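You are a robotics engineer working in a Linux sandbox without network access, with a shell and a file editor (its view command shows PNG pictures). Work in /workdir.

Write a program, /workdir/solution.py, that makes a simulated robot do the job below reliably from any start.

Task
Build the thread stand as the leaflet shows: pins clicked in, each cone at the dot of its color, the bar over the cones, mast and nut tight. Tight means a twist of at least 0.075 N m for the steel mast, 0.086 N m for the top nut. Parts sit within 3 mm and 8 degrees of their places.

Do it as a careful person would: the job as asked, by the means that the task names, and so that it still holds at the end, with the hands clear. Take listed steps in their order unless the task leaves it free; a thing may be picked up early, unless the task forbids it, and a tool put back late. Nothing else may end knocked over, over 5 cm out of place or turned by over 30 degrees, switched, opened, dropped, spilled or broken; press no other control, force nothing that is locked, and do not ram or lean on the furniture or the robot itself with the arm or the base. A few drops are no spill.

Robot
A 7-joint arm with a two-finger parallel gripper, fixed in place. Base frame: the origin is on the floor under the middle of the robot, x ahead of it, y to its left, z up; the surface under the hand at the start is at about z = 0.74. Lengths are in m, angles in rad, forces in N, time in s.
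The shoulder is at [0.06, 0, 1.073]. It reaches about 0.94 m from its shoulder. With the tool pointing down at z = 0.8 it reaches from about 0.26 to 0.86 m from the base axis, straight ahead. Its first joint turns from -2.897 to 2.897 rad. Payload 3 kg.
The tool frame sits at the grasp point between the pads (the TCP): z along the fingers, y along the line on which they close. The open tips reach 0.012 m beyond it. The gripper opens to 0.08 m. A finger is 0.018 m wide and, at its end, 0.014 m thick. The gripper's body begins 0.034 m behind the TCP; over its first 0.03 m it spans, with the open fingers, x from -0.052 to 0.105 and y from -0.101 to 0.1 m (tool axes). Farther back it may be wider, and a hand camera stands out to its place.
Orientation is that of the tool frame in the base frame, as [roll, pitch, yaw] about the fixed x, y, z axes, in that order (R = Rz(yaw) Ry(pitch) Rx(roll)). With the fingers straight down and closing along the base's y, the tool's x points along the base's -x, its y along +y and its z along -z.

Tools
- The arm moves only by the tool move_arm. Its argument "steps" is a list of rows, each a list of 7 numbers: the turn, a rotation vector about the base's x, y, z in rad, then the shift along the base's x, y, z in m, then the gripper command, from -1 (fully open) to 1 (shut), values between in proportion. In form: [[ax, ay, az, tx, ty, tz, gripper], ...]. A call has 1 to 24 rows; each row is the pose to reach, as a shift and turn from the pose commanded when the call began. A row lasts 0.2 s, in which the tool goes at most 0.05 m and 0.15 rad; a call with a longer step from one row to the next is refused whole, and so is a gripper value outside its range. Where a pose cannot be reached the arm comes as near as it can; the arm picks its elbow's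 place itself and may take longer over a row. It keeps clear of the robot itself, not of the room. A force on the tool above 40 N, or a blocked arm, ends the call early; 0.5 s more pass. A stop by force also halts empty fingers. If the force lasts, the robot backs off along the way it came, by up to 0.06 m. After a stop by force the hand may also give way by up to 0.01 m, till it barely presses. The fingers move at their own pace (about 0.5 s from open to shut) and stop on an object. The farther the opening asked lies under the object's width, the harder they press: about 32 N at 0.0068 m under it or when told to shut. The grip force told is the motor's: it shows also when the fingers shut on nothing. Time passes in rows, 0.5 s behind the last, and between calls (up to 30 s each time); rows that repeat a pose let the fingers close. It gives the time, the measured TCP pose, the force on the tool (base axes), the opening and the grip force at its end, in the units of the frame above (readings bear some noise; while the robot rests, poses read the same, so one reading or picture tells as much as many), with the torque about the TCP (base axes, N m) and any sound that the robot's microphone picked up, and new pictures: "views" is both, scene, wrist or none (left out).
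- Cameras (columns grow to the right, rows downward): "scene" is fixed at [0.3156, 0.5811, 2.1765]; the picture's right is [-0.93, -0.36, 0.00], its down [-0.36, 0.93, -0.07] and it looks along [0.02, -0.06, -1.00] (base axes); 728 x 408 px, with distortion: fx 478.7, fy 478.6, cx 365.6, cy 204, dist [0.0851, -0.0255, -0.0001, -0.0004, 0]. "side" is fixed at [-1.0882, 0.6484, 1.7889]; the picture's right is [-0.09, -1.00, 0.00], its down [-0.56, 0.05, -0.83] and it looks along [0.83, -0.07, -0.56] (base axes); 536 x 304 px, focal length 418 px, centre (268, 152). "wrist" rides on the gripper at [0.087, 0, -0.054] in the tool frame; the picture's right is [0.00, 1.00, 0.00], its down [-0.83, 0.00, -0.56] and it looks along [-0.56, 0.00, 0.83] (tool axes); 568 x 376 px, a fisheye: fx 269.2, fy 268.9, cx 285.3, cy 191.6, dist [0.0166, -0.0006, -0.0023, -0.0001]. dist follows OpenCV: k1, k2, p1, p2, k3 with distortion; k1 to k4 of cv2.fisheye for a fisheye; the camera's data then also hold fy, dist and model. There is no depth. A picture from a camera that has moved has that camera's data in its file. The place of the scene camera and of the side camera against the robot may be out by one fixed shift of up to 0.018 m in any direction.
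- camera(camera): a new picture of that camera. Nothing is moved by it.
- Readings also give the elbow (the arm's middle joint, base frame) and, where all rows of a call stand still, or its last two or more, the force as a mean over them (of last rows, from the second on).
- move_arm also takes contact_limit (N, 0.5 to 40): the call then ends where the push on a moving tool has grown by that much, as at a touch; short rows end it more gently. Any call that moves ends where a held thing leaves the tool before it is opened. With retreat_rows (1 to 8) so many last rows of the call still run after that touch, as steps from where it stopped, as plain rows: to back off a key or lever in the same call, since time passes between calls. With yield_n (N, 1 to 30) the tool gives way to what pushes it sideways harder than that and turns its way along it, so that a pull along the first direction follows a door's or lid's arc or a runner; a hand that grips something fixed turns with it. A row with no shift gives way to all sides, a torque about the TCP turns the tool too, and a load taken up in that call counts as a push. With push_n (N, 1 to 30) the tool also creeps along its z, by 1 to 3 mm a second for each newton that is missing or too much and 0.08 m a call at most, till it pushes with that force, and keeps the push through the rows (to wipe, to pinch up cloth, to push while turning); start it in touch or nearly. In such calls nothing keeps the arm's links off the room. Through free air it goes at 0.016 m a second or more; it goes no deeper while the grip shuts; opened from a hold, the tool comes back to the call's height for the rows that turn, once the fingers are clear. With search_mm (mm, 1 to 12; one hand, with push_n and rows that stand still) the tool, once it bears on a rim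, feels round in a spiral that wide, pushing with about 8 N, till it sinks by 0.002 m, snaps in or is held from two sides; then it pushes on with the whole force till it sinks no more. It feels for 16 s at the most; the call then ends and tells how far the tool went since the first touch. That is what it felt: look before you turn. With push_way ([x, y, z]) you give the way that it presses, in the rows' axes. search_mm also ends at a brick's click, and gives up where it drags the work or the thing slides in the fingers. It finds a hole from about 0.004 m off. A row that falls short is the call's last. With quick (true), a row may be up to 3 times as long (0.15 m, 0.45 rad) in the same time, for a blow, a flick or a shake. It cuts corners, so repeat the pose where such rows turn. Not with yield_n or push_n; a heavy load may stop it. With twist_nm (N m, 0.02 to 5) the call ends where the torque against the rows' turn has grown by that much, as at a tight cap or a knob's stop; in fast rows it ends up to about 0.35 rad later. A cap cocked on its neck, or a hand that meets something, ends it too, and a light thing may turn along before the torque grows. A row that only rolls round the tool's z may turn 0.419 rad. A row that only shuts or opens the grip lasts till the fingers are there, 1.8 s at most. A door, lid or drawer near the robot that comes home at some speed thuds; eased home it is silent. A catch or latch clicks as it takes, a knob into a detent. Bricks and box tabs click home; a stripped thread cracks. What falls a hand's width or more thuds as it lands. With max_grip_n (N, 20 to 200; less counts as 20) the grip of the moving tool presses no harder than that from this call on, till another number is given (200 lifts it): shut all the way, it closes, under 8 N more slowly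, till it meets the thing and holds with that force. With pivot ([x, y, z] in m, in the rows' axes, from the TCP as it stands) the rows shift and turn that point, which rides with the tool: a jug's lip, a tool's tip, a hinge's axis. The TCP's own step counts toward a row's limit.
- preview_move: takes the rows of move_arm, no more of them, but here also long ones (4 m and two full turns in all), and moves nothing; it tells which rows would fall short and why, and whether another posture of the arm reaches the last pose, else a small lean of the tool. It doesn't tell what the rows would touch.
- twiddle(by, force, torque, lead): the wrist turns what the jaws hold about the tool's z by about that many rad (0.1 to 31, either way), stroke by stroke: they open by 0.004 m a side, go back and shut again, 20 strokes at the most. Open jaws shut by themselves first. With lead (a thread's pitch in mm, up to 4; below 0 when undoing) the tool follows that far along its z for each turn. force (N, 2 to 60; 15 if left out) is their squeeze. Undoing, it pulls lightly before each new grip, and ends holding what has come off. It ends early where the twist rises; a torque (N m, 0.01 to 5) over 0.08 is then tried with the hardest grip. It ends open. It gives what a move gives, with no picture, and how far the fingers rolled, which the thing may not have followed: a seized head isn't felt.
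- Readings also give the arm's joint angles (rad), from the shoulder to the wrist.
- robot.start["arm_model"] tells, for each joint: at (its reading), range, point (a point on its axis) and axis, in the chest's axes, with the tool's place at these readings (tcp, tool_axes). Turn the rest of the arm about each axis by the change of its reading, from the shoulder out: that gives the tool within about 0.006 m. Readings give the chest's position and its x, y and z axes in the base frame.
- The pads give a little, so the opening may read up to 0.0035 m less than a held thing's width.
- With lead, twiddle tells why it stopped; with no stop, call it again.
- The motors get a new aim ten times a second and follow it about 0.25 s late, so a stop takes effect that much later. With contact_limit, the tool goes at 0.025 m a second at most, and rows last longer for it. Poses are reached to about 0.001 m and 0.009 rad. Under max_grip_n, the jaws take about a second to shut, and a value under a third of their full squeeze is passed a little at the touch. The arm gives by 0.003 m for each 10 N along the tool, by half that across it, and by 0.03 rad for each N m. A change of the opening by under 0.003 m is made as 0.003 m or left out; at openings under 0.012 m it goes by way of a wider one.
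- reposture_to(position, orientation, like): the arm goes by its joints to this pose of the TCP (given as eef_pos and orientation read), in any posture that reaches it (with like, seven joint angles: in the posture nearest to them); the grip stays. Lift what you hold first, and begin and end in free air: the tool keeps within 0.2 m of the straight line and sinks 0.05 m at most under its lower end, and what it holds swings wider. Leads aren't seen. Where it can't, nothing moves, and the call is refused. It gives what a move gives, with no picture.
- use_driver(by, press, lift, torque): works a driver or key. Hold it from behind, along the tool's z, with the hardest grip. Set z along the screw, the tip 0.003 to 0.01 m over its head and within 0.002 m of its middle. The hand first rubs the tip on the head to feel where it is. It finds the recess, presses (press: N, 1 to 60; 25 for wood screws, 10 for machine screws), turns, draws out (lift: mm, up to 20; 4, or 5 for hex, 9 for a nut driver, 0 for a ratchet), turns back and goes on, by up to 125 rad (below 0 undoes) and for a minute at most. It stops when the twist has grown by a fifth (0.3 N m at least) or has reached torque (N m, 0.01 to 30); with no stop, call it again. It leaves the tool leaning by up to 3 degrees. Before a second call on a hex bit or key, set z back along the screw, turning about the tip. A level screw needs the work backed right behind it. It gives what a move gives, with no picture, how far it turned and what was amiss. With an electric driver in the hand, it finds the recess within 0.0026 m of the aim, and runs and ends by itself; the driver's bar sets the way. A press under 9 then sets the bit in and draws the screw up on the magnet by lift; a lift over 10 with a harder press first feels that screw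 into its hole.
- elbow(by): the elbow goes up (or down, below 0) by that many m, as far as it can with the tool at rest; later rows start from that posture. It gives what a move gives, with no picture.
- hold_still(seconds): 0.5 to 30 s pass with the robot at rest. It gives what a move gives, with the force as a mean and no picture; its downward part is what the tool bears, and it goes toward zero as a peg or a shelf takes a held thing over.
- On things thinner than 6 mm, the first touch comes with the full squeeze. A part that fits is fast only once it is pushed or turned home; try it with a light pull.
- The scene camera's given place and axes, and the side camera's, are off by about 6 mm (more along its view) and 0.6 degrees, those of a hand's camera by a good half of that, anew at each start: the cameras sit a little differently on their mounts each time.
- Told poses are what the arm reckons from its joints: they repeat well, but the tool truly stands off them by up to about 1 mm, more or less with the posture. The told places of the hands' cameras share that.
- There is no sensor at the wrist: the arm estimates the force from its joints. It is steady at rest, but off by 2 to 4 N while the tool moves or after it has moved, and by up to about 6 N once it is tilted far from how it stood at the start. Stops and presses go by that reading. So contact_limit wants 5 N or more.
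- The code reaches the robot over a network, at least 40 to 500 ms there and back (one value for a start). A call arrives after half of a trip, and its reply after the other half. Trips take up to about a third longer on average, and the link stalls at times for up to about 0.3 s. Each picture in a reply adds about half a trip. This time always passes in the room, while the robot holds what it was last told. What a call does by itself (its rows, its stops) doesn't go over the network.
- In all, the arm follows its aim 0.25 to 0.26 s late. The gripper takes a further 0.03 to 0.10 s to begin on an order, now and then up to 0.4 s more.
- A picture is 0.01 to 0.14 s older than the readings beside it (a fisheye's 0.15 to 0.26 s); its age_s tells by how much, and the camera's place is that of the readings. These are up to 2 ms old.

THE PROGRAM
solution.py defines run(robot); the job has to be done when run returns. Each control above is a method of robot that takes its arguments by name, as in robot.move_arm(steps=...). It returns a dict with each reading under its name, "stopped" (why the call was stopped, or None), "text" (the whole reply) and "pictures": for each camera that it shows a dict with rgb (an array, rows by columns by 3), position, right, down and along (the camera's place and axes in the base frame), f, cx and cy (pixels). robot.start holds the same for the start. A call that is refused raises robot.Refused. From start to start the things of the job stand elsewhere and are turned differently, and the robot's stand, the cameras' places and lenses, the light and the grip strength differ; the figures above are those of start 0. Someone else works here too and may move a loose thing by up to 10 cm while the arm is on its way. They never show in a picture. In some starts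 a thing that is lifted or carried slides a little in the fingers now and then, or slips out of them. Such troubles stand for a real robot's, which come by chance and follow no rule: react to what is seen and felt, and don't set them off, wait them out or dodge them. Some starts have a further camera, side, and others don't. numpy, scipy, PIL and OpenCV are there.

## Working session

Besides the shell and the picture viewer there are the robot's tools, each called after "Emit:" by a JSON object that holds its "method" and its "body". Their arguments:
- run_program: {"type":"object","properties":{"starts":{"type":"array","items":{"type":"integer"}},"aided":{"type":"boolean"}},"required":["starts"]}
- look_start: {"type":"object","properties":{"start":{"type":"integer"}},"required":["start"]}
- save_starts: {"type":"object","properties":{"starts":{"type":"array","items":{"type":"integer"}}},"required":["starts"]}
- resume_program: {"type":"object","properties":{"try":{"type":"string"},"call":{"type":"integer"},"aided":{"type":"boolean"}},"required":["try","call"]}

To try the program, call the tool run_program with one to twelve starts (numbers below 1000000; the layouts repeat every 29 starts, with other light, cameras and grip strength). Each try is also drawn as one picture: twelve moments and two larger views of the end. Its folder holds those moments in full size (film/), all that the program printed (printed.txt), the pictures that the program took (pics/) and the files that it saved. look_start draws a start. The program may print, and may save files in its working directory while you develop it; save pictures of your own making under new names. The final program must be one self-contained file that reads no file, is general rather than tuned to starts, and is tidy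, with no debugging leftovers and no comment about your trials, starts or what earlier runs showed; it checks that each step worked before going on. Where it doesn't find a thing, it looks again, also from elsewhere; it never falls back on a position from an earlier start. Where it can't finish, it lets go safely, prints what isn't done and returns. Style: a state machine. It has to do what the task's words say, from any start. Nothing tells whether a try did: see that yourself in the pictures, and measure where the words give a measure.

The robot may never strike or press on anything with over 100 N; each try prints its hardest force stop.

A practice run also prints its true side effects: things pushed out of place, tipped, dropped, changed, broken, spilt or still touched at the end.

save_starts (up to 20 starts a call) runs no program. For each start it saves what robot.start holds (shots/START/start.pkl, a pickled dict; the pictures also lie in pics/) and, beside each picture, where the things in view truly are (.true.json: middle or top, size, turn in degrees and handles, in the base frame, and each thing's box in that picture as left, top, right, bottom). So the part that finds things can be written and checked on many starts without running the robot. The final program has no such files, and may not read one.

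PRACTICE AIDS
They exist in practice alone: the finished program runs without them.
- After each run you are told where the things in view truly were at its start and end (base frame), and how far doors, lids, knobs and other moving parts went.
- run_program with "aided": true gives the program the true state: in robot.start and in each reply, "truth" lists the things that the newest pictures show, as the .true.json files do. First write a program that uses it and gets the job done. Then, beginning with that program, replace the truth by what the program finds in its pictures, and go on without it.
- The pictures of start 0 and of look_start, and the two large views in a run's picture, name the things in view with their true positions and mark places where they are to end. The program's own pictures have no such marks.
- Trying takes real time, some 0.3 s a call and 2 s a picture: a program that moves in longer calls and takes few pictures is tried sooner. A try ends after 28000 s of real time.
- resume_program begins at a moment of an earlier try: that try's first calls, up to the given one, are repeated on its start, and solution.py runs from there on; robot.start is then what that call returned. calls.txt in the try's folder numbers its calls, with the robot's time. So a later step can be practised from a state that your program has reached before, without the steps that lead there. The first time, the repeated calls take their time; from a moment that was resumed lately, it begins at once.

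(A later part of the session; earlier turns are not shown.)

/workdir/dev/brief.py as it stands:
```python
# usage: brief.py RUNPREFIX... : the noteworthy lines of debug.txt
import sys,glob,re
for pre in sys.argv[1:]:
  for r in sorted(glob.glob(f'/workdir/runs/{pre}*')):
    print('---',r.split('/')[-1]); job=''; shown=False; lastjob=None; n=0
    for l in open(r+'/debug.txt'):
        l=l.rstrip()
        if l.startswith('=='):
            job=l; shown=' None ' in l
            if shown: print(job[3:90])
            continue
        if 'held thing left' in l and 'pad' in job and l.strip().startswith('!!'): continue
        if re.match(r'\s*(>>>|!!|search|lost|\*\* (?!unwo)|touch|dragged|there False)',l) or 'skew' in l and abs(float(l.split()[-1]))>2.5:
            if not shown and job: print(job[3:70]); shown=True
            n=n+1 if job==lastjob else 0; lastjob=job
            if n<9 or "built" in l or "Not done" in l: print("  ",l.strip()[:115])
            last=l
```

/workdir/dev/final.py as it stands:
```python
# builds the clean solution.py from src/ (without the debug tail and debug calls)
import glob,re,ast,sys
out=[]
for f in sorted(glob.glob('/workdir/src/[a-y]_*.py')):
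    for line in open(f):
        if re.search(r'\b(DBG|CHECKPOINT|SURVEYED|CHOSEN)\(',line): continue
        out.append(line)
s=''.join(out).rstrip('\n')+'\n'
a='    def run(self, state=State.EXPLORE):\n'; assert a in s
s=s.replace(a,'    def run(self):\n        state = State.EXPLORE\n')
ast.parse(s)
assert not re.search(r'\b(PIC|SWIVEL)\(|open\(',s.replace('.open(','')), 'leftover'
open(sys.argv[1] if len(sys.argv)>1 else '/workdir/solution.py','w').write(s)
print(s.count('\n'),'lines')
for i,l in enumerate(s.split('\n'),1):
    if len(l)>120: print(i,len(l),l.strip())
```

Emit:
{"method": "run_program", "body": {"starts": [290,292,295,297,300,303,307,309,313,317]}}

```text
start 290: the program ran to its end; ended at 1898 s after 639 calls; force stops 0; side effects: none; picture: runs/058_start290/film.png
truly, at the start (base frame, m): thread stand base middle [0.346, 0.417, 0.754], turned -45.0 degrees; felt pad middle [-0.074, 0.639, 0.744], turned -48.0 degrees; cone holder middle [0.05, 0.542, 0.756], turned 141.0 degrees; yellow thread cone middle [0.559, 0.147, 0.796], turned 98.0 degrees; felt pad middle [0.181, 0.844, 0.744], turned 111.0 degrees; cone holder middle [0.204, 0.412, 0.756], turned 162.0 degrees; green thread cone middle [0.536, 0.288, 0.796], turned 7.0 degrees; felt pad middle [0.383, 0.526, 0.744], turned -90.0 degrees; cone holder middle [0.526, 0.39, 0.756], turned 87.0 degrees; red thread cone middle [0.434, 0.167, 0.796], turned -24.0 degrees; felt pad middle [0.114, 0.495, 0.744], turned 24.0 degrees; cone holder middle [0.383, 0.24, 0.756], turned 45.0 degrees; blue thread cone middle [0.707, 0.393, 0.796], turned 124.0 degrees; thread guide bar middle [0.197, 0.297, 0.745], turned 128.0 degrees; spool pin middle [0.218,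 0.592, 0.788], turned -60.0 degrees; spool pin middle [0.197, 0.628, 0.788], turned -60.0 degrees
truly, at the end (base frame, m): thread stand base middle [0.346, 0.417, 0.754], turned -45.0 degrees; felt pad middle [0.386, 0.378, 0.758], turned 177.0 degrees; cone holder middle [0.386, 0.378, 0.778], turned 15.0 degrees; yellow thread cone middle [0.259, 0.505, 0.818], turned -177.0 degrees; felt pad middle [0.307, 0.456, 0.758], turned 49.0 degrees; cone holder middle [0.258, 0.506, 0.778], turned -134.0 degrees; green thread cone middle [0.308, 0.456, 0.818], turned -8.0 degrees; felt pad middle [0.258, 0.506, 0.758], turned -65.0 degrees; cone holder middle [0.307, 0.456, 0.778], turned 133.0 degrees; red thread cone middle [0.386, 0.379, 0.818], turned -129.0 degrees; felt pad middle [0.435, 0.329, 0.758], turned -31.0 degrees; cone holder middle [0.435, 0.329, 0.778], turned 60.0 degrees; blue thread cone middle [0.435, 0.328, 0.818], turned 70.0 degrees; thread guide bar middle [0.347, 0.418, 0.964], turned 135.0 degrees; steel mast middle [0.346, 0.417, 0.866], turned -94.0 degrees; top nut middle [0.346, 0.417, 0.978], turned -7.0 degrees
explore: stopped on the way (stopped in row 7: the arm was blocked (arm near the robot's body); the commanded 
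carry: the bar slipped out of the fingers
The stand is built.

start 292: the program ran to its end; ended at 2301 s after 761 calls; force stops 0; side effects: none; picture: runs/058_start292/film.png
truly, at the start (base frame, m): thread stand base middle [0.547, 0.353, 0.754], turned -47.0 degrees; felt pad middle [0.243, 0.536, 0.744], turned -106.0 degrees; cone holder middle [0.558, 0.554, 0.756], turned -161.0 degrees; yellow thread cone middle [0.812, 0.039, 0.796], turned -148.0 degrees; felt pad middle [0.142, 0.591, 0.744], turned -143.0 degrees; cone holder middle [0.659, 0.39, 0.756], turned 114.0 degrees; green thread cone middle [0.72, 0.112, 0.796], turned -44.0 degrees; felt pad middle [0.284, 0.416, 0.744], turned 58.0 degrees; cone holder middle [0.35, 0.276, 0.756], turned 118.0 degrees; red thread cone middle [0.661, 0.061, 0.796], turned -32.0 degrees; felt pad middle [0.213, 0.706, 0.744], turned -158.0 degrees; cone holder middle [0.874, 0.271, 0.756], turned 75.0 degrees; blue thread cone middle [0.758, 0.196, 0.796], turned -95.0 degrees; thread guide bar middle [0.469, 0.272, 0.745], turned -50.0 degrees; spool pin middle [0.513, 0.632, 0.788], turned -37.0 degrees; spool pin middle [0.48, 0.658, 0.788], turned -37.0 degrees
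truly, at the end (base frame, m): thread stand base middle [0.547, 0.353, 0.754], turned -47.0 degrees; felt pad middle [0.51, 0.394, 0.758], turned -33.0 degrees; cone holder middle [0.509, 0.394, 0.778], turned -159.0 degrees; yellow thread cone middle [0.462, 0.445, 0.818], turned -126.0 degrees; felt pad middle [0.462, 0.445, 0.758], turned -151.0 degrees; cone holder middle [0.631, 0.261, 0.778], turned 117.0 degrees; green thread cone middle [0.509, 0.394, 0.818], turned 18.0 degrees; felt pad middle [0.632, 0.261, 0.758], turned -79.0 degrees; cone holder middle [0.463, 0.445, 0.778], turned 119.0 degrees; red thread cone middle [0.586, 0.313, 0.818], turned -140.0 degrees; felt pad middle [0.584, 0.313, 0.758], turned -175.0 degrees; cone holder middle [0.584, 0.313, 0.778], turned 79.0 degrees; blue thread cone middle [0.632, 0.261, 0.818], turned -102.0 degrees; thread guide bar middle [0.547, 0.353, 0.964], turned -51.0 degrees; spool pin middle [0.51, 0.393, 0.787], turned 94.0 degrees; spool pin middle [0.462, 0.445, 0.787], turned -64.0 degrees
pick: the cone is no longer where it was
pick: the cone is no longer where it was
carry: the bar slipped out of the fingers
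The stand is built.

start 295: the program ran to its end; ended at 2248 s after 728 calls; force stops 0; side effects: none; picture: runs/058_start295/film.png
truly, at the start (base frame, m): thread stand base middle [0.347, 0.488, 0.754], turned -45.0 degrees; felt pad middle [-0.058, 0.769, 0.744], turned 58.0 degrees; cone holder middle [0.386, 0.581, 0.756], turned 28.0 degrees; yellow thread cone middle [0.659, 0.161, 0.796], turned 62.0 degrees; felt pad middle [0.014, 0.561, 0.744], turned 149.0 degrees; cone holder middle [0.468, 0.512, 0.756], turned -118.0 degrees; green thread cone middle [0.552, 0.306, 0.796], turned 2.0 degrees; felt pad middle [0.282, 0.789, 0.744], turned 96.0 degrees; cone holder middle [0.381, 0.327, 0.756], turned 90.0 degrees; red thread cone middle [0.444, 0.232, 0.796], turned -180.0 degrees; felt pad middle [0.067, 0.673, 0.744], turned -12.0 degrees; cone holder middle [0.413, 0.641, 0.756], turned 119.0 degrees; blue thread cone middle [0.601, 0.428, 0.796], turned 11.0 degrees; thread guide bar middle [0.198, 0.438, 0.745], turned -35.0 degrees; spool pin middle [0.249, 0.689, 0.788], turned -40.0 degrees; spool pin middle [0.216, 0.716, 0.788], turned -40.0 degrees
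truly, at the end (base frame, m): thread stand base middle [0.347, 0.488, 0.754], turned -45.0 degrees; felt pad middle [0.308, 0.527, 0.758], turned 13.0 degrees; cone holder middle [0.308, 0.526, 0.778], turned -176.0 degrees; yellow thread cone middle [0.257, 0.577, 0.818], turned 117.0 degrees; felt pad middle [0.258, 0.577, 0.758], turned 124.0 degrees; cone holder middle [0.258, 0.576, 0.778], turned -52.0 degrees; green thread cone middle [0.308, 0.527, 0.818], turned -23.0 degrees; felt pad middle [0.385, 0.449, 0.758], turned 100.0 degrees; cone holder middle [0.385, 0.449, 0.778], turned 14.0 degrees; red thread cone middle [0.386, 0.45, 0.818], turned 115.0 degrees; felt pad middle [0.435, 0.399, 0.758], turned 14.0 degrees; cone holder middle [0.435, 0.399, 0.778], turned -95.0 degrees; blue thread cone middle [0.435, 0.399, 0.818], turned 46.0 degrees; thread guide bar middle [0.346, 0.488, 0.964], turned -48.0 degrees; spool pin middle [0.308, 0.527, 0.787], turned 77.0 degrees; spool pin middle [0.385, 0.449, 0.786], turned 16.0 degrees
inspect: the pad is no longer where it was
carry: the nut slipped out of the fingers
The stand is built.

start 297: the program ran to its end; ended at 1724 s after 618 calls; force stops 0; side effects: none; picture: runs/058_start297/film.png
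truly, at the start (base frame, m): thread stand base middle [0.573, 0.222, 0.754], turned -137.0 degrees; felt pad middle [0.348, 0.366, 0.744], turned -100.0 degrees; cone holder middle [0.582, 0.364, 0.756], turned -105.0 degrees; yellow thread cone middle [0.891, -0.089, 0.796], turned 42.0 degrees; felt pad middle [0.336, 0.707, 0.744], turned -75.0 degrees; cone holder middle [0.771, -0.081, 0.756], turned 25.0 degrees; green thread cone middle [0.667, -0.026, 0.796], turned 122.0 degrees; felt pad middle [0.185, 0.479, 0.744], turned -4.0 degrees; cone holder middle [0.625, -0.113, 0.756], turned 56.0 degrees; red thread cone middle [0.565, 0.033, 0.796], turned -63.0 degrees; felt pad middle [0.328, 0.481, 0.744], turned 66.0 degrees; cone holder middle [0.489, 0.311, 0.756], turned 157.0 degrees; blue thread cone middle [0.726, 0.183, 0.796], turned -60.0 degrees; thread guide bar middle [0.391, 0.103, 0.745], turned -39.0 degrees; spool pin middle [0.514, 0.49, 0.788], turned -30.0 degrees; spool pin middle [0.478, 0.511, 0.788], turned -30.0 degrees
truly, at the end (base frame, m): thread stand base middle [0.573, 0.222, 0.754], turned -137.0 degrees; felt pad middle [0.664, 0.307, 0.758], turned -106.0 degrees; cone holder middle [0.482, 0.136, 0.778], turned -52.0 degrees; yellow thread cone middle [0.664, 0.307, 0.818], turned -55.0 degrees; felt pad middle [0.533, 0.184, 0.758], turned 40.0 degrees; cone holder middle [0.533, 0.184, 0.778], turned -63.0 degrees; green thread cone middle [0.613, 0.26, 0.818], turned -114.0 degrees; felt pad middle [0.482, 0.136, 0.758], turned -111.0 degrees; cone holder middle [0.612, 0.259, 0.778], turned -162.0 degrees; red thread cone middle [0.533, 0.184, 0.818], turned 170.0 degrees; felt pad middle [0.613, 0.259,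 0.758], turned -32.0 degrees; cone holder middle [0.664, 0.307, 0.778], turned 130.0 degrees; blue thread cone middle [0.481, 0.137, 0.818], turned 24.0 degrees; thread guide bar middle [0.427, 0.08, 0.745], turned -35.0 degrees; steel mast middle [0.573, 0.222, 0.866], turned -74.0 degrees; top nut middle [0.51, -0.098, 0.749], turned -102.0 degrees
carry: the bar slipped out of the fingers
survey: stopped on the way (stopped in row 8: the arm was blocked (arm near the robot's body); the commanded p
Not done: 1 x bar, 1 x nut

start 300: the program ran to its end; ended at 2673 s after 859 calls; force stops 0; side effects: none; picture: runs/058_start300/film.png
truly, at the start (base frame, m): thread stand base middle [0.523, 0.453, 0.754], turned -45.0 degrees; felt pad middle [0.25, 0.461, 0.744], turned 140.0 degrees; cone holder middle [0.281, 0.609, 0.756], turned -51.0 degrees; yellow thread cone middle [0.751, 0.21, 0.796], turned -22.0 degrees; felt pad middle [0.393, 0.417, 0.744], turned -148.0 degrees; cone holder middle [0.709, 0.464, 0.756], turned 0.0 degrees; green thread cone middle [0.655, 0.274, 0.796], turned -101.0 degrees; felt pad middle [0.185, 0.628, 0.744], turned 57.0 degrees; cone holder middle [0.517, 0.318, 0.756], turned -137.0 degrees; red thread cone middle [0.602, 0.143, 0.796], turned -16.0 degrees; felt pad middle [0.447, 0.729, 0.744], turned 121.0 degrees; cone holder middle [0.556, 0.215, 0.756], turned 1.0 degrees; blue thread cone middle [0.759, 0.386, 0.796], turned -158.0 degrees; thread guide bar middle [0.386, 0.333, 0.745], turned -42.0 degrees; spool pin middle [0.412, 0.639, 0.788], turned -45.0 degrees; spool pin middle [0.382, 0.669, 0.788], turned -45.0 degrees
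truly, at the end (base frame, m): thread stand base middle [0.523, 0.453, 0.754], turned -45.0 degrees; felt pad middle [0.484, 0.491, 0.758], turned -155.0 degrees; cone holder middle [0.563, 0.414, 0.778], turned 20.0 degrees; yellow thread cone middle [0.435, 0.541, 0.818], turned -7.0 degrees; felt pad middle [0.563, 0.414, 0.758], turned 148.0 degrees; cone holder middle [0.612, 0.365, 0.778], turned 54.0 degrees; green thread cone middle [0.484, 0.493, 0.818], turned -109.0 degrees; felt pad middle [0.612, 0.364, 0.758], turned 107.0 degrees; cone holder middle [0.485, 0.492, 0.778], turned -1.0 degrees; red thread cone middle [0.565, 0.414, 0.818], turned -130.0 degrees; felt pad middle [0.435, 0.541, 0.758], turned -16.0 degrees; cone holder middle [0.435, 0.541, 0.778], turned 16.0 degrees; blue thread cone middle [0.611, 0.364, 0.818], turned -113.0 degrees; thread guide bar middle [0.524, 0.453, 0.964], turned -42.0 degrees; spool pin middle [0.484, 0.491, 0.787], turned 68.0 degrees; spool pin middle [0.562, 0.414, 0.787], turned -83.0 degrees
set_down: the holder slipped out of the fingers
pick: the pin slipped out of the fingers
pick: the pin slipped out of the fingers
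carry: the bar slipped out of the fingers
carry: the nut slipped out of the fingers
The stand is built.

start 303: the program ran to its end; ended at 4218 s after 1159 calls; force stops 0; side effects: none; picture: runs/058_start303/film.png
truly, at the start (base frame, m): thread stand base middle [0.576, 0.402, 0.754], turned -44.0 degrees; felt pad middle [0.319, 0.477, 0.744], turned 67.0 degrees; cone holder middle [0.667, 0.463, 0.756], turned -33.0 degrees; yellow thread cone middle [0.78, 0.138, 0.796], turned -43.0 degrees; felt pad middle [0.231, 0.555, 0.744], turned 19.0 degrees; cone holder middle [0.783, 0.346, 0.756], turned 143.0 degrees; green thread cone middle [0.701, 0.186, 0.796], turned -57.0 degrees; felt pad middle [0.183, 0.632, 0.744], turned -148.0 degrees; cone holder middle [0.624, 0.102, 0.756], turned -38.0 degrees; red thread cone middle [0.578, 0.144, 0.796], turned -43.0 degrees; felt pad middle [0.51, 0.75, 0.744], turned 75.0 degrees; cone holder middle [0.337, 0.357, 0.756], turned -131.0 degrees; blue thread cone middle [0.754, 0.257, 0.796], turned -36.0 degrees; thread guide bar middle [0.484, 0.315, 0.745], turned -53.0 degrees; spool pin middle [0.392, 0.628, 0.788], turned -46.0 degrees; spool pin middle [0.363, 0.659, 0.788], turned -46.0 degrees
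truly, at the end (base frame, m): thread stand base middle [0.576, 0.402, 0.754], turned -44.0 degrees; felt pad middle [0.537, 0.44, 0.758], turned 153.0 degrees; cone holder middle [0.665, 0.315, 0.778], turned -52.0 degrees; yellow thread cone middle [0.486, 0.49, 0.818], turned 152.0 degrees; felt pad middle [0.666, 0.314, 0.758], turned -145.0 degrees; cone holder middle [0.616, 0.364, 0.778], turned -82.0 degrees; green thread cone middle [0.537, 0.44, 0.818], turned 99.0 degrees; felt pad middle [0.615, 0.363, 0.758], turned 129.0 degrees; cone holder middle [0.486, 0.489, 0.778], turned -135.0 degrees; red thread cone middle [0.616, 0.364, 0.818], turned -87.0 degrees; felt pad middle [0.486, 0.49, 0.758], turned -60.0 degrees; cone holder middle [0.536, 0.44, 0.778], turned -17.0 degrees; blue thread cone middle [0.797, 0.367, 0.762], turned -47.0 degrees; thread guide bar middle [0.484, 0.315, 0.745], turned -53.0 degrees; spool pin middle [0.615, 0.363, 0.787], turned -89.0 degrees; spool pin middle [0.665, 0.315, 0.787], turned -128.0 degrees
inspect: the holder is no longer where it was
choose: the hand has no room to take a holder to its place
choose: the hand has no room to take a holder to its place
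choose: the hand has no room to take a holder to its place
choose: the hand has no room to take a holder to its place
carry: the cone slipped out of the fingers
carry: the cone slipped out of the fingers
choose: no cone is to be seen
choose: no cone is to be seen
choose: no cone is to be seen
choose: no cone is to be seen
choose: no cone is to be seen
choose: no cone is to be seen
Not done: 1 x cone, 1 x bar, 1 x nut

start 307: the program ran to its end; ended at 1743 s after 582 calls; force stops 0; side effects: none; picture: runs/058_start307/film.png
truly, at the start (base frame, m): thread stand base middle [0.432, 0.381, 0.754], turned -48.0 degrees; felt pad middle [0.137, 0.661, 0.744], turned -111.0 degrees; cone holder middle [0.368, 0.695, 0.756], turned 123.0 degrees; yellow thread cone middle [0.686, 0.11, 0.796], turned -37.0 degrees; felt pad middle [0.076, 0.496, 0.744], turned 5.0 degrees; cone holder middle [0.25, 0.519, 0.756], turned 142.0 degrees; green thread cone middle [0.619, 0.189, 0.796], turned 35.0 degrees; felt pad middle [0.518, 0.457, 0.744], turned -60.0 degrees; cone holder middle [0.52, 0.003, 0.756], turned 12.0 degrees; red thread cone middle [0.572, 0.136, 0.796], turned -42.0 degrees; felt pad middle [0.46, 0.526, 0.744], turned -40.0 degrees; cone holder middle [0.612, 0.468, 0.756], turned -41.0 degrees; blue thread cone middle [0.679, 0.351, 0.796], turned 41.0 degrees; thread guide bar middle [0.25, 0.297, 0.745], turned 144.0 degrees; spool pin middle [0.347, 0.614, 0.788], turned -45.0 degrees; spool pin middle [0.318, 0.644, 0.788], turned -45.0 degrees
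truly, at the end (base frame, m): thread stand base middle [0.432, 0.381, 0.754], turned -48.0 degrees; felt pad middle [0.469, 0.341, 0.758], turned -175.0 degrees; cone holder middle [0.348, 0.474, 0.778], turned 166.0 degrees; yellow thread cone middle [0.349, 0.475, 0.818], turned 55.0 degrees; felt pad middle [0.395, 0.422, 0.758], turned 57.0 degrees; cone holder middle [0.469, 0.341, 0.778], turned 35.0 degrees; green thread cone middle [0.396, 0.421, 0.818], turned 57.0 degrees; felt pad middle [0.516, 0.289, 0.758], turned -119.0 degrees; cone holder middle [0.516, 0.289, 0.778], turned 66.0 degrees; red thread cone middle [0.469, 0.341, 0.818], turned -150.0 degrees; felt pad middle [0.348, 0.475, 0.758], turned -40.0 degrees; cone holder middle [0.395, 0.422, 0.778], turned 72.0 degrees; blue thread cone middle [0.516, 0.289, 0.818], turned -18.0 degrees; thread guide bar middle [0.261, 0.306, 0.749], turned 143.0 degrees; spool pin middle [0.395, 0.422, 0.787], turned 65.0 degrees; spool pin middle [0.469, 0.34, 0.787], turned 23.0 degrees
carry: the bar slipped out of the fingers
inspect: the bar is no longer where it was
inspect: the bar is no longer where it was
inspect: the bar is no longer where it was
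Not done: 1 x bar, 1 x nut

start 309: the program ran to its end; ended at 2401 s after 771 calls; force stops 0; side effects: none; picture: runs/058_start309/film.png
truly, at the start (base frame, m): thread stand base middle [0.484, 0.436, 0.754], turned -44.0 degrees; felt pad middle [0.159, 0.598, 0.744], turned -109.0 degrees; cone holder middle [0.623, 0.486, 0.756], turned 102.0 degrees; yellow thread cone middle [0.736, 0.056, 0.796], turned -45.0 degrees; felt pad middle [0.103, 0.714, 0.744], turned -57.0 degrees; cone holder middle [0.53, 0.191, 0.756], turned 135.0 degrees; green thread cone middle [0.634, 0.252, 0.796], turned -58.0 degrees; felt pad middle [0.188, 0.494, 0.744], turned -101.0 degrees; cone holder middle [0.208, 0.386, 0.756], turned 107.0 degrees; red thread cone middle [0.574, 0.146, 0.796], turned -37.0 degrees; felt pad middle [0.489, 0.664, 0.744], turned -94.0 degrees; cone holder middle [0.302, 0.55, 0.756], turned 141.0 degrees; blue thread cone middle [0.747, 0.357, 0.796], turned 96.0 degrees; thread guide bar middle [0.386, 0.29, 0.745], turned -33.0 degrees; spool pin middle [0.378, 0.637, 0.788], turned -33.0 degrees; spool pin middle [0.343, 0.66, 0.788], turned -33.0 degrees
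truly, at the end (base frame, m): thread stand base middle [0.484, 0.436, 0.754], turned -44.0 degrees; felt pad middle [0.394, 0.523, 0.758], turned -112.0 degrees; cone holder middle [0.574, 0.349, 0.778], turned 76.0 degrees; yellow thread cone middle [0.394, 0.523, 0.818], turned 22.0 degrees; felt pad middle [0.524, 0.398, 0.758], turned 160.0 degrees; cone holder middle [0.524, 0.397, 0.778], turned 145.0 degrees; green thread cone middle [0.445, 0.475, 0.818], turned -41.0 degrees; felt pad middle [0.445, 0.475, 0.758], turned 7.0 degrees; cone holder middle [0.394, 0.523, 0.778], turned 73.0 degrees; red thread cone middle [0.525, 0.398, 0.818], turned -111.0 degrees; felt pad middle [0.574, 0.35, 0.758], turned -159.0 degrees; cone holder middle [0.444, 0.474, 0.778], turned -163.0 degrees; blue thread cone middle [0.574, 0.349, 0.818], turned 142.0 degrees; thread guide bar middle [0.484, 0.436, 0.964], turned 134.0 degrees; steel mast middle [0.484, 0.436, 0.866], turned -65.0 degrees; top nut middle [0.484, 0.436, 0.978], turned -45.0 degrees
inspect: the holder is no longer where it was
choose: the hand has no room to take a holder to its place
choose: the hand has no room to take a holder to its place
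choose: the hand has no room to take a holder to its place
choose: the hand has no room to take a holder to its place
choose: the hand has no room to take a holder to its place
carry: the nut slipped out of the fingers
The stand is built.

start 313: the program ran to its end; ended at 3191 s after 935 calls; force stops 0; side effects: none; picture: runs/058_start313/film.png
truly, at the start (base frame, m): thread stand base middle [0.533, 0.32, 0.754], turned -46.0 degrees; felt pad middle [0.242, 0.585, 0.744], turned 54.0 degrees; cone holder middle [0.378, 0.333, 0.756], turned -125.0 degrees; yellow thread cone middle [0.865, 0.033, 0.796], turned 28.0 degrees; felt pad middle [0.295, 0.481, 0.744], turned -57.0 degrees; cone holder middle [0.656, 0.401, 0.756], turned 28.0 degrees; green thread cone middle [0.706, 0.09, 0.796], turned -25.0 degrees; felt pad middle [0.167, 0.509, 0.744], turned -71.0 degrees; cone holder middle [0.64, -0.085, 0.756], turned 135.0 degrees; red thread cone middle [0.611, 0.047, 0.796], turned 145.0 degrees; felt pad middle [0.25, 0.416, 0.744], turned -46.0 degrees; cone holder middle [0.527, 0.18, 0.756], turned 134.0 degrees; blue thread cone middle [0.737, 0.315, 0.796], turned -168.0 degrees; thread guide bar middle [0.343, 0.247, 0.745], turned 135.0 degrees; spool pin middle [0.426, 0.525, 0.788], turned -59.0 degrees; spool pin middle [0.404, 0.561, 0.788], turned -59.0 degrees
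truly, at the end (base frame, m): thread stand base middle [0.533, 0.32, 0.754], turned -46.0 degrees; felt pad middle [0.57, 0.28, 0.758], turned 139.0 degrees; cone holder middle [0.619, 0.23, 0.778], turned 159.0 degrees; yellow thread cone middle [0.447, 0.41, 0.818], turned -28.0 degrees; felt pad middle [0.495, 0.36, 0.758], turned -24.0 degrees; cone holder middle [0.495, 0.359, 0.778], turned 132.0 degrees; green thread cone middle [0.495, 0.36, 0.818], turned 19.0 degrees; felt pad middle [0.446, 0.41, 0.758], turned -88.0 degrees; cone holder middle [0.571, 0.28, 0.778], turned -157.0 degrees; red thread cone middle [0.571, 0.28, 0.818], turned 68.0 degrees; felt pad middle [0.619, 0.23, 0.758], turned -127.0 degrees; cone holder middle [0.446, 0.41, 0.778], turned 178.0 degrees; blue thread cone middle [0.62, 0.23, 0.818], turned 135.0 degrees; thread guide bar middle [0.533, 0.32, 0.964], turned 131.0 degrees; spool pin middle [0.571, 0.28, 0.787], turned 17.0 degrees; spool pin middle [0.447, 0.41, 0.787], turned -76.0 degrees
carry: the pad has slid in the fingers
carry: the pad has slid in the fingers
set_down: the pad slipped out of the fingers
inspect: a holder is no longer where it was
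carry: the holder slipped out of the fingers
carry: the cone slipped out of the fingers
carry: the nut slipped out of the fingers
The stand is built.

start 317: the program ran to its end; ended at 2256 s after 769 calls; force stops 0; side effects: ts nut on the floor; picture: runs/058_start317/film.png
truly, at the start (base frame, m): thread stand base middle [0.514, 0.387, 0.754], turned 136.0 degrees; felt pad middle [0.269, 0.459, 0.744], turned -144.0 degrees; cone holder middle [0.541, 0.593, 0.756], turned -73.0 degrees; yellow thread cone middle [0.918, 0.165, 0.796], turned -111.0 degrees; felt pad middle [0.16, 0.609, 0.744], turned -161.0 degrees; cone holder middle [0.56, 0.507, 0.756], turned 96.0 degrees; green thread cone middle [0.752, 0.227, 0.796], turned -133.0 degrees; felt pad middle [0.504, 0.727, 0.744], turned 64.0 degrees; cone holder middle [0.615, 0.111, 0.756], turned -114.0 degrees; red thread cone middle [0.645, 0.195, 0.796], turned 172.0 degrees; felt pad middle [0.279, 0.568, 0.744], turned -146.0 degrees; cone holder middle [0.656, 0.511, 0.756], turned -165.0 degrees; blue thread cone middle [0.768, 0.41, 0.796], turned -38.0 degrees; thread guide bar middle [0.435, 0.302, 0.745], turned -44.0 degrees; spool pin middle [0.402, 0.587, 0.788], turned -63.0 degrees; spool pin middle [0.383, 0.624, 0.788], turned -63.0 degrees
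truly, at the end (base frame, m): thread stand base middle [0.514, 0.387, 0.754], turned 136.0 degrees; felt pad middle [0.475, 0.425, 0.758], turned -69.0 degrees; cone holder middle [0.554, 0.35, 0.778], turned -97.0 degrees; yellow thread cone middle [0.605, 0.302, 0.818], turned 16.0 degrees; felt pad middle [0.554, 0.35, 0.758], turned 83.0 degrees; cone holder middle [0.604, 0.301, 0.778], turned -65.0 degrees; green thread cone middle [0.555, 0.349, 0.818], turned -87.0 degrees; felt pad middle [0.604, 0.301, 0.758], turned 101.0 degrees; cone holder middle [0.475, 0.426, 0.778], turned 122.0 degrees; red thread cone middle [0.475, 0.425, 0.818], turned -162.0 degrees; felt pad middle [0.424, 0.474, 0.758], turned -101.0 degrees; cone holder middle [0.424, 0.474, 0.778], turned 131.0 degrees; blue thread cone middle [0.425, 0.475, 0.818], turned -92.0 degrees; thread guide bar middle [0.514, 0.387, 0.964], turned 136.0 degrees; spool pin middle [0.554, 0.35, 0.787], turned 12.0 degrees; spool pin middle [0.475, 0.425, 0.787], turned 73.0 degrees
carry: the nut slipped out of the fingers
choose: no nut is to be seen
choose: no nut is to be seen
choose: no nut is to be seen
choose: no nut is to be seen
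choose: no nut is to be seen
choose: no nut is to be seen
Not done: 1 x nut
```

```bash
cd /workdir && ls && wc -l src/*.py && ls runs 2>/dev/null | tail -20
```

```text
dev
old_src
pics
runs
shots
solution.py
solution_051.py.bak
src
src_ctx10a
src_ctx10b
src_ctx11a
src_ctx6
src_ctx8
src_ctx9a
src_ctx9b
start0
tab.py
tab2.py
v
   135 src/a_head.py
   118 src/b_view.py
   184 src/c_find.py
   211 src/d_measure.py
   133 src/d_seek.py
   368 src/e_plan.py
   170 src/f_arm.py
   378 src/g_scene.py
   914 src/h_build.py
   122 src/z_debug.py
  2733 total
051_start244
052_start218
052_start221
052_start223
052_start224
053_start224
054_start218
055_start218
056_start218
057_start218
058_start290
058_start292
058_start295
058_start297
058_start300
058_start303
058_start307
058_start309
058_start313
058_start317
```

```bash
cd /workdir && python3 dev/final.py && python3 dev/lint.py solution.py; python3 dev/brief.py 058_start303 | grep -v unwind | cut -c1-220 | tail -50; echo; python3 dev/brief.py 058_start309 | grep -v unwind | cut -c1-220 | tail -30
```

```text
2567 lines
attrs never read set()
--- 058_start303
   >>> test drop {('bar', 0): 0.5368177972634385}
holder None from [0.67 0.46] r 0.76 tilt 4/4 lean 0 merit 0.94 rel 18 -> 10 [0.55 0.58]
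holder None from [0.78 0.35] r 0.80 tilt 8/8 lean 0 merit 0.55 rel 9 -> 99 [0.78 0.02]
   >>> c50/p26 inspect: the holder is no longer where it was
cone None from [0.71 0.08] r 0.66 tilt 8/8 lean 0 merit -0.35 rel 33 -> 36 [0.73 0.05]
holder None from [0.62 0.1 ] r 0.57 tilt 20/20 lean 0 merit 0.19 rel 175 -> 99 [0.8  0.
holder -0.125 from [0.81 0.01] r 0.75 tilt 8/8 lean 0 merit 0.81 re
   >>> c427/p126 choose: the hand has no room to take a holder to its place
   >>> c452/p146 choose: the hand has no room to take a holder to its place
   >>> c477/p166 choose: the hand has no room to take a holder to its place
   >>> c512/p195 choose: the hand has no room to take a holder to its place
cone None from [0.75 0.26] r 0.74 tilt -12/-12 lean 0 merit -0.21 rel 80 -> 78 [0.73 0.
holder None from [0.82 0.26] r 0.80 tilt -8/-8 lean 0 merit 0.18 rel 156 -> -29 [0.61 0
cone -0.125 from [0.78 0.14] r 0.73 tilt 0/0 lean 0 merit 0.92 rel 
   !! 754 move_arm thud stopped in row 7: the held thing left the tool; the commanded pose is now the measured one
   >>> c755/p315 carry: the cone slipped out of the fingers
cone None from [0.73 0.27] r 0.72 tilt -4/-4 lean 0 merit -0.47 rel -2 -> -0 [0.75 0.26
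cone None from [0.73 0.17] r 0.69 tilt 12/-66 lean 94 merit 0.14 rel -41 -> 92 [0.39 0.
cone 0.125 from [0.75 0.26] r 0.74 tilt 0/0 lean 0 merit 0.91 rel 1
   !! 922 move_arm None stopped in row 5: the held thing left the tool; the commanded pose is now the measured one
   >>> c923/p400 carry: the cone slipped out of the fingers
   >>> c955/p424 choose: no cone is to be seen
   >>> c986/p448 choose: no cone is to be seen
   >>> c1027/p481 choose: no cone is to be seen
   >>> c1159/p583 Not done: 1 x cone, 1 x bar, 1 x nut

--- 058_start309
   >>> test drop {('nut', 0): 0.20496600793767422}
holder None from [0.53 0.19] r 0.51 tilt -12/-12 lean 0 merit 0.22 rel 63 -> 145 [0.68 
holder -0.125 from [0.62 0.49] r 0.74 tilt -30/-30 lean 0 merit 0.5
   >>> c332/p90 inspect: the holder is no longer where it was
holder -0.125 from [0.21 0.39] r 0.41 tilt -16/-16 lean 0 merit 0.9
   >>> c378/p114 choose: the hand has no room to take a holder to its place
   >>> c400/p132 choose: the hand has no room to take a holder to its place
   >>> c423/p150 choose: the hand has no room to take a holder to its place
   >>> c455/p176 choose: the hand has no room to take a holder to its place
   >>> c487/p203 choose: the hand has no room to take a holder to its place
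nut 0.0 from [0.52 0.27] r 0.53 tilt 0/0 lean 0 merit 0.78 rel 20 -
   ** DROP c680/p270 None [0.522, 0.2698, 0.9384]
   >>> c682/p270 carry: the nut slipped out of the fingers
nut 0.0 from [0.51 0.27] r 0.53 tilt -4/-4 lean 0 merit 0.82 rel 20
   >>> c771/p299 The stand is built.
```

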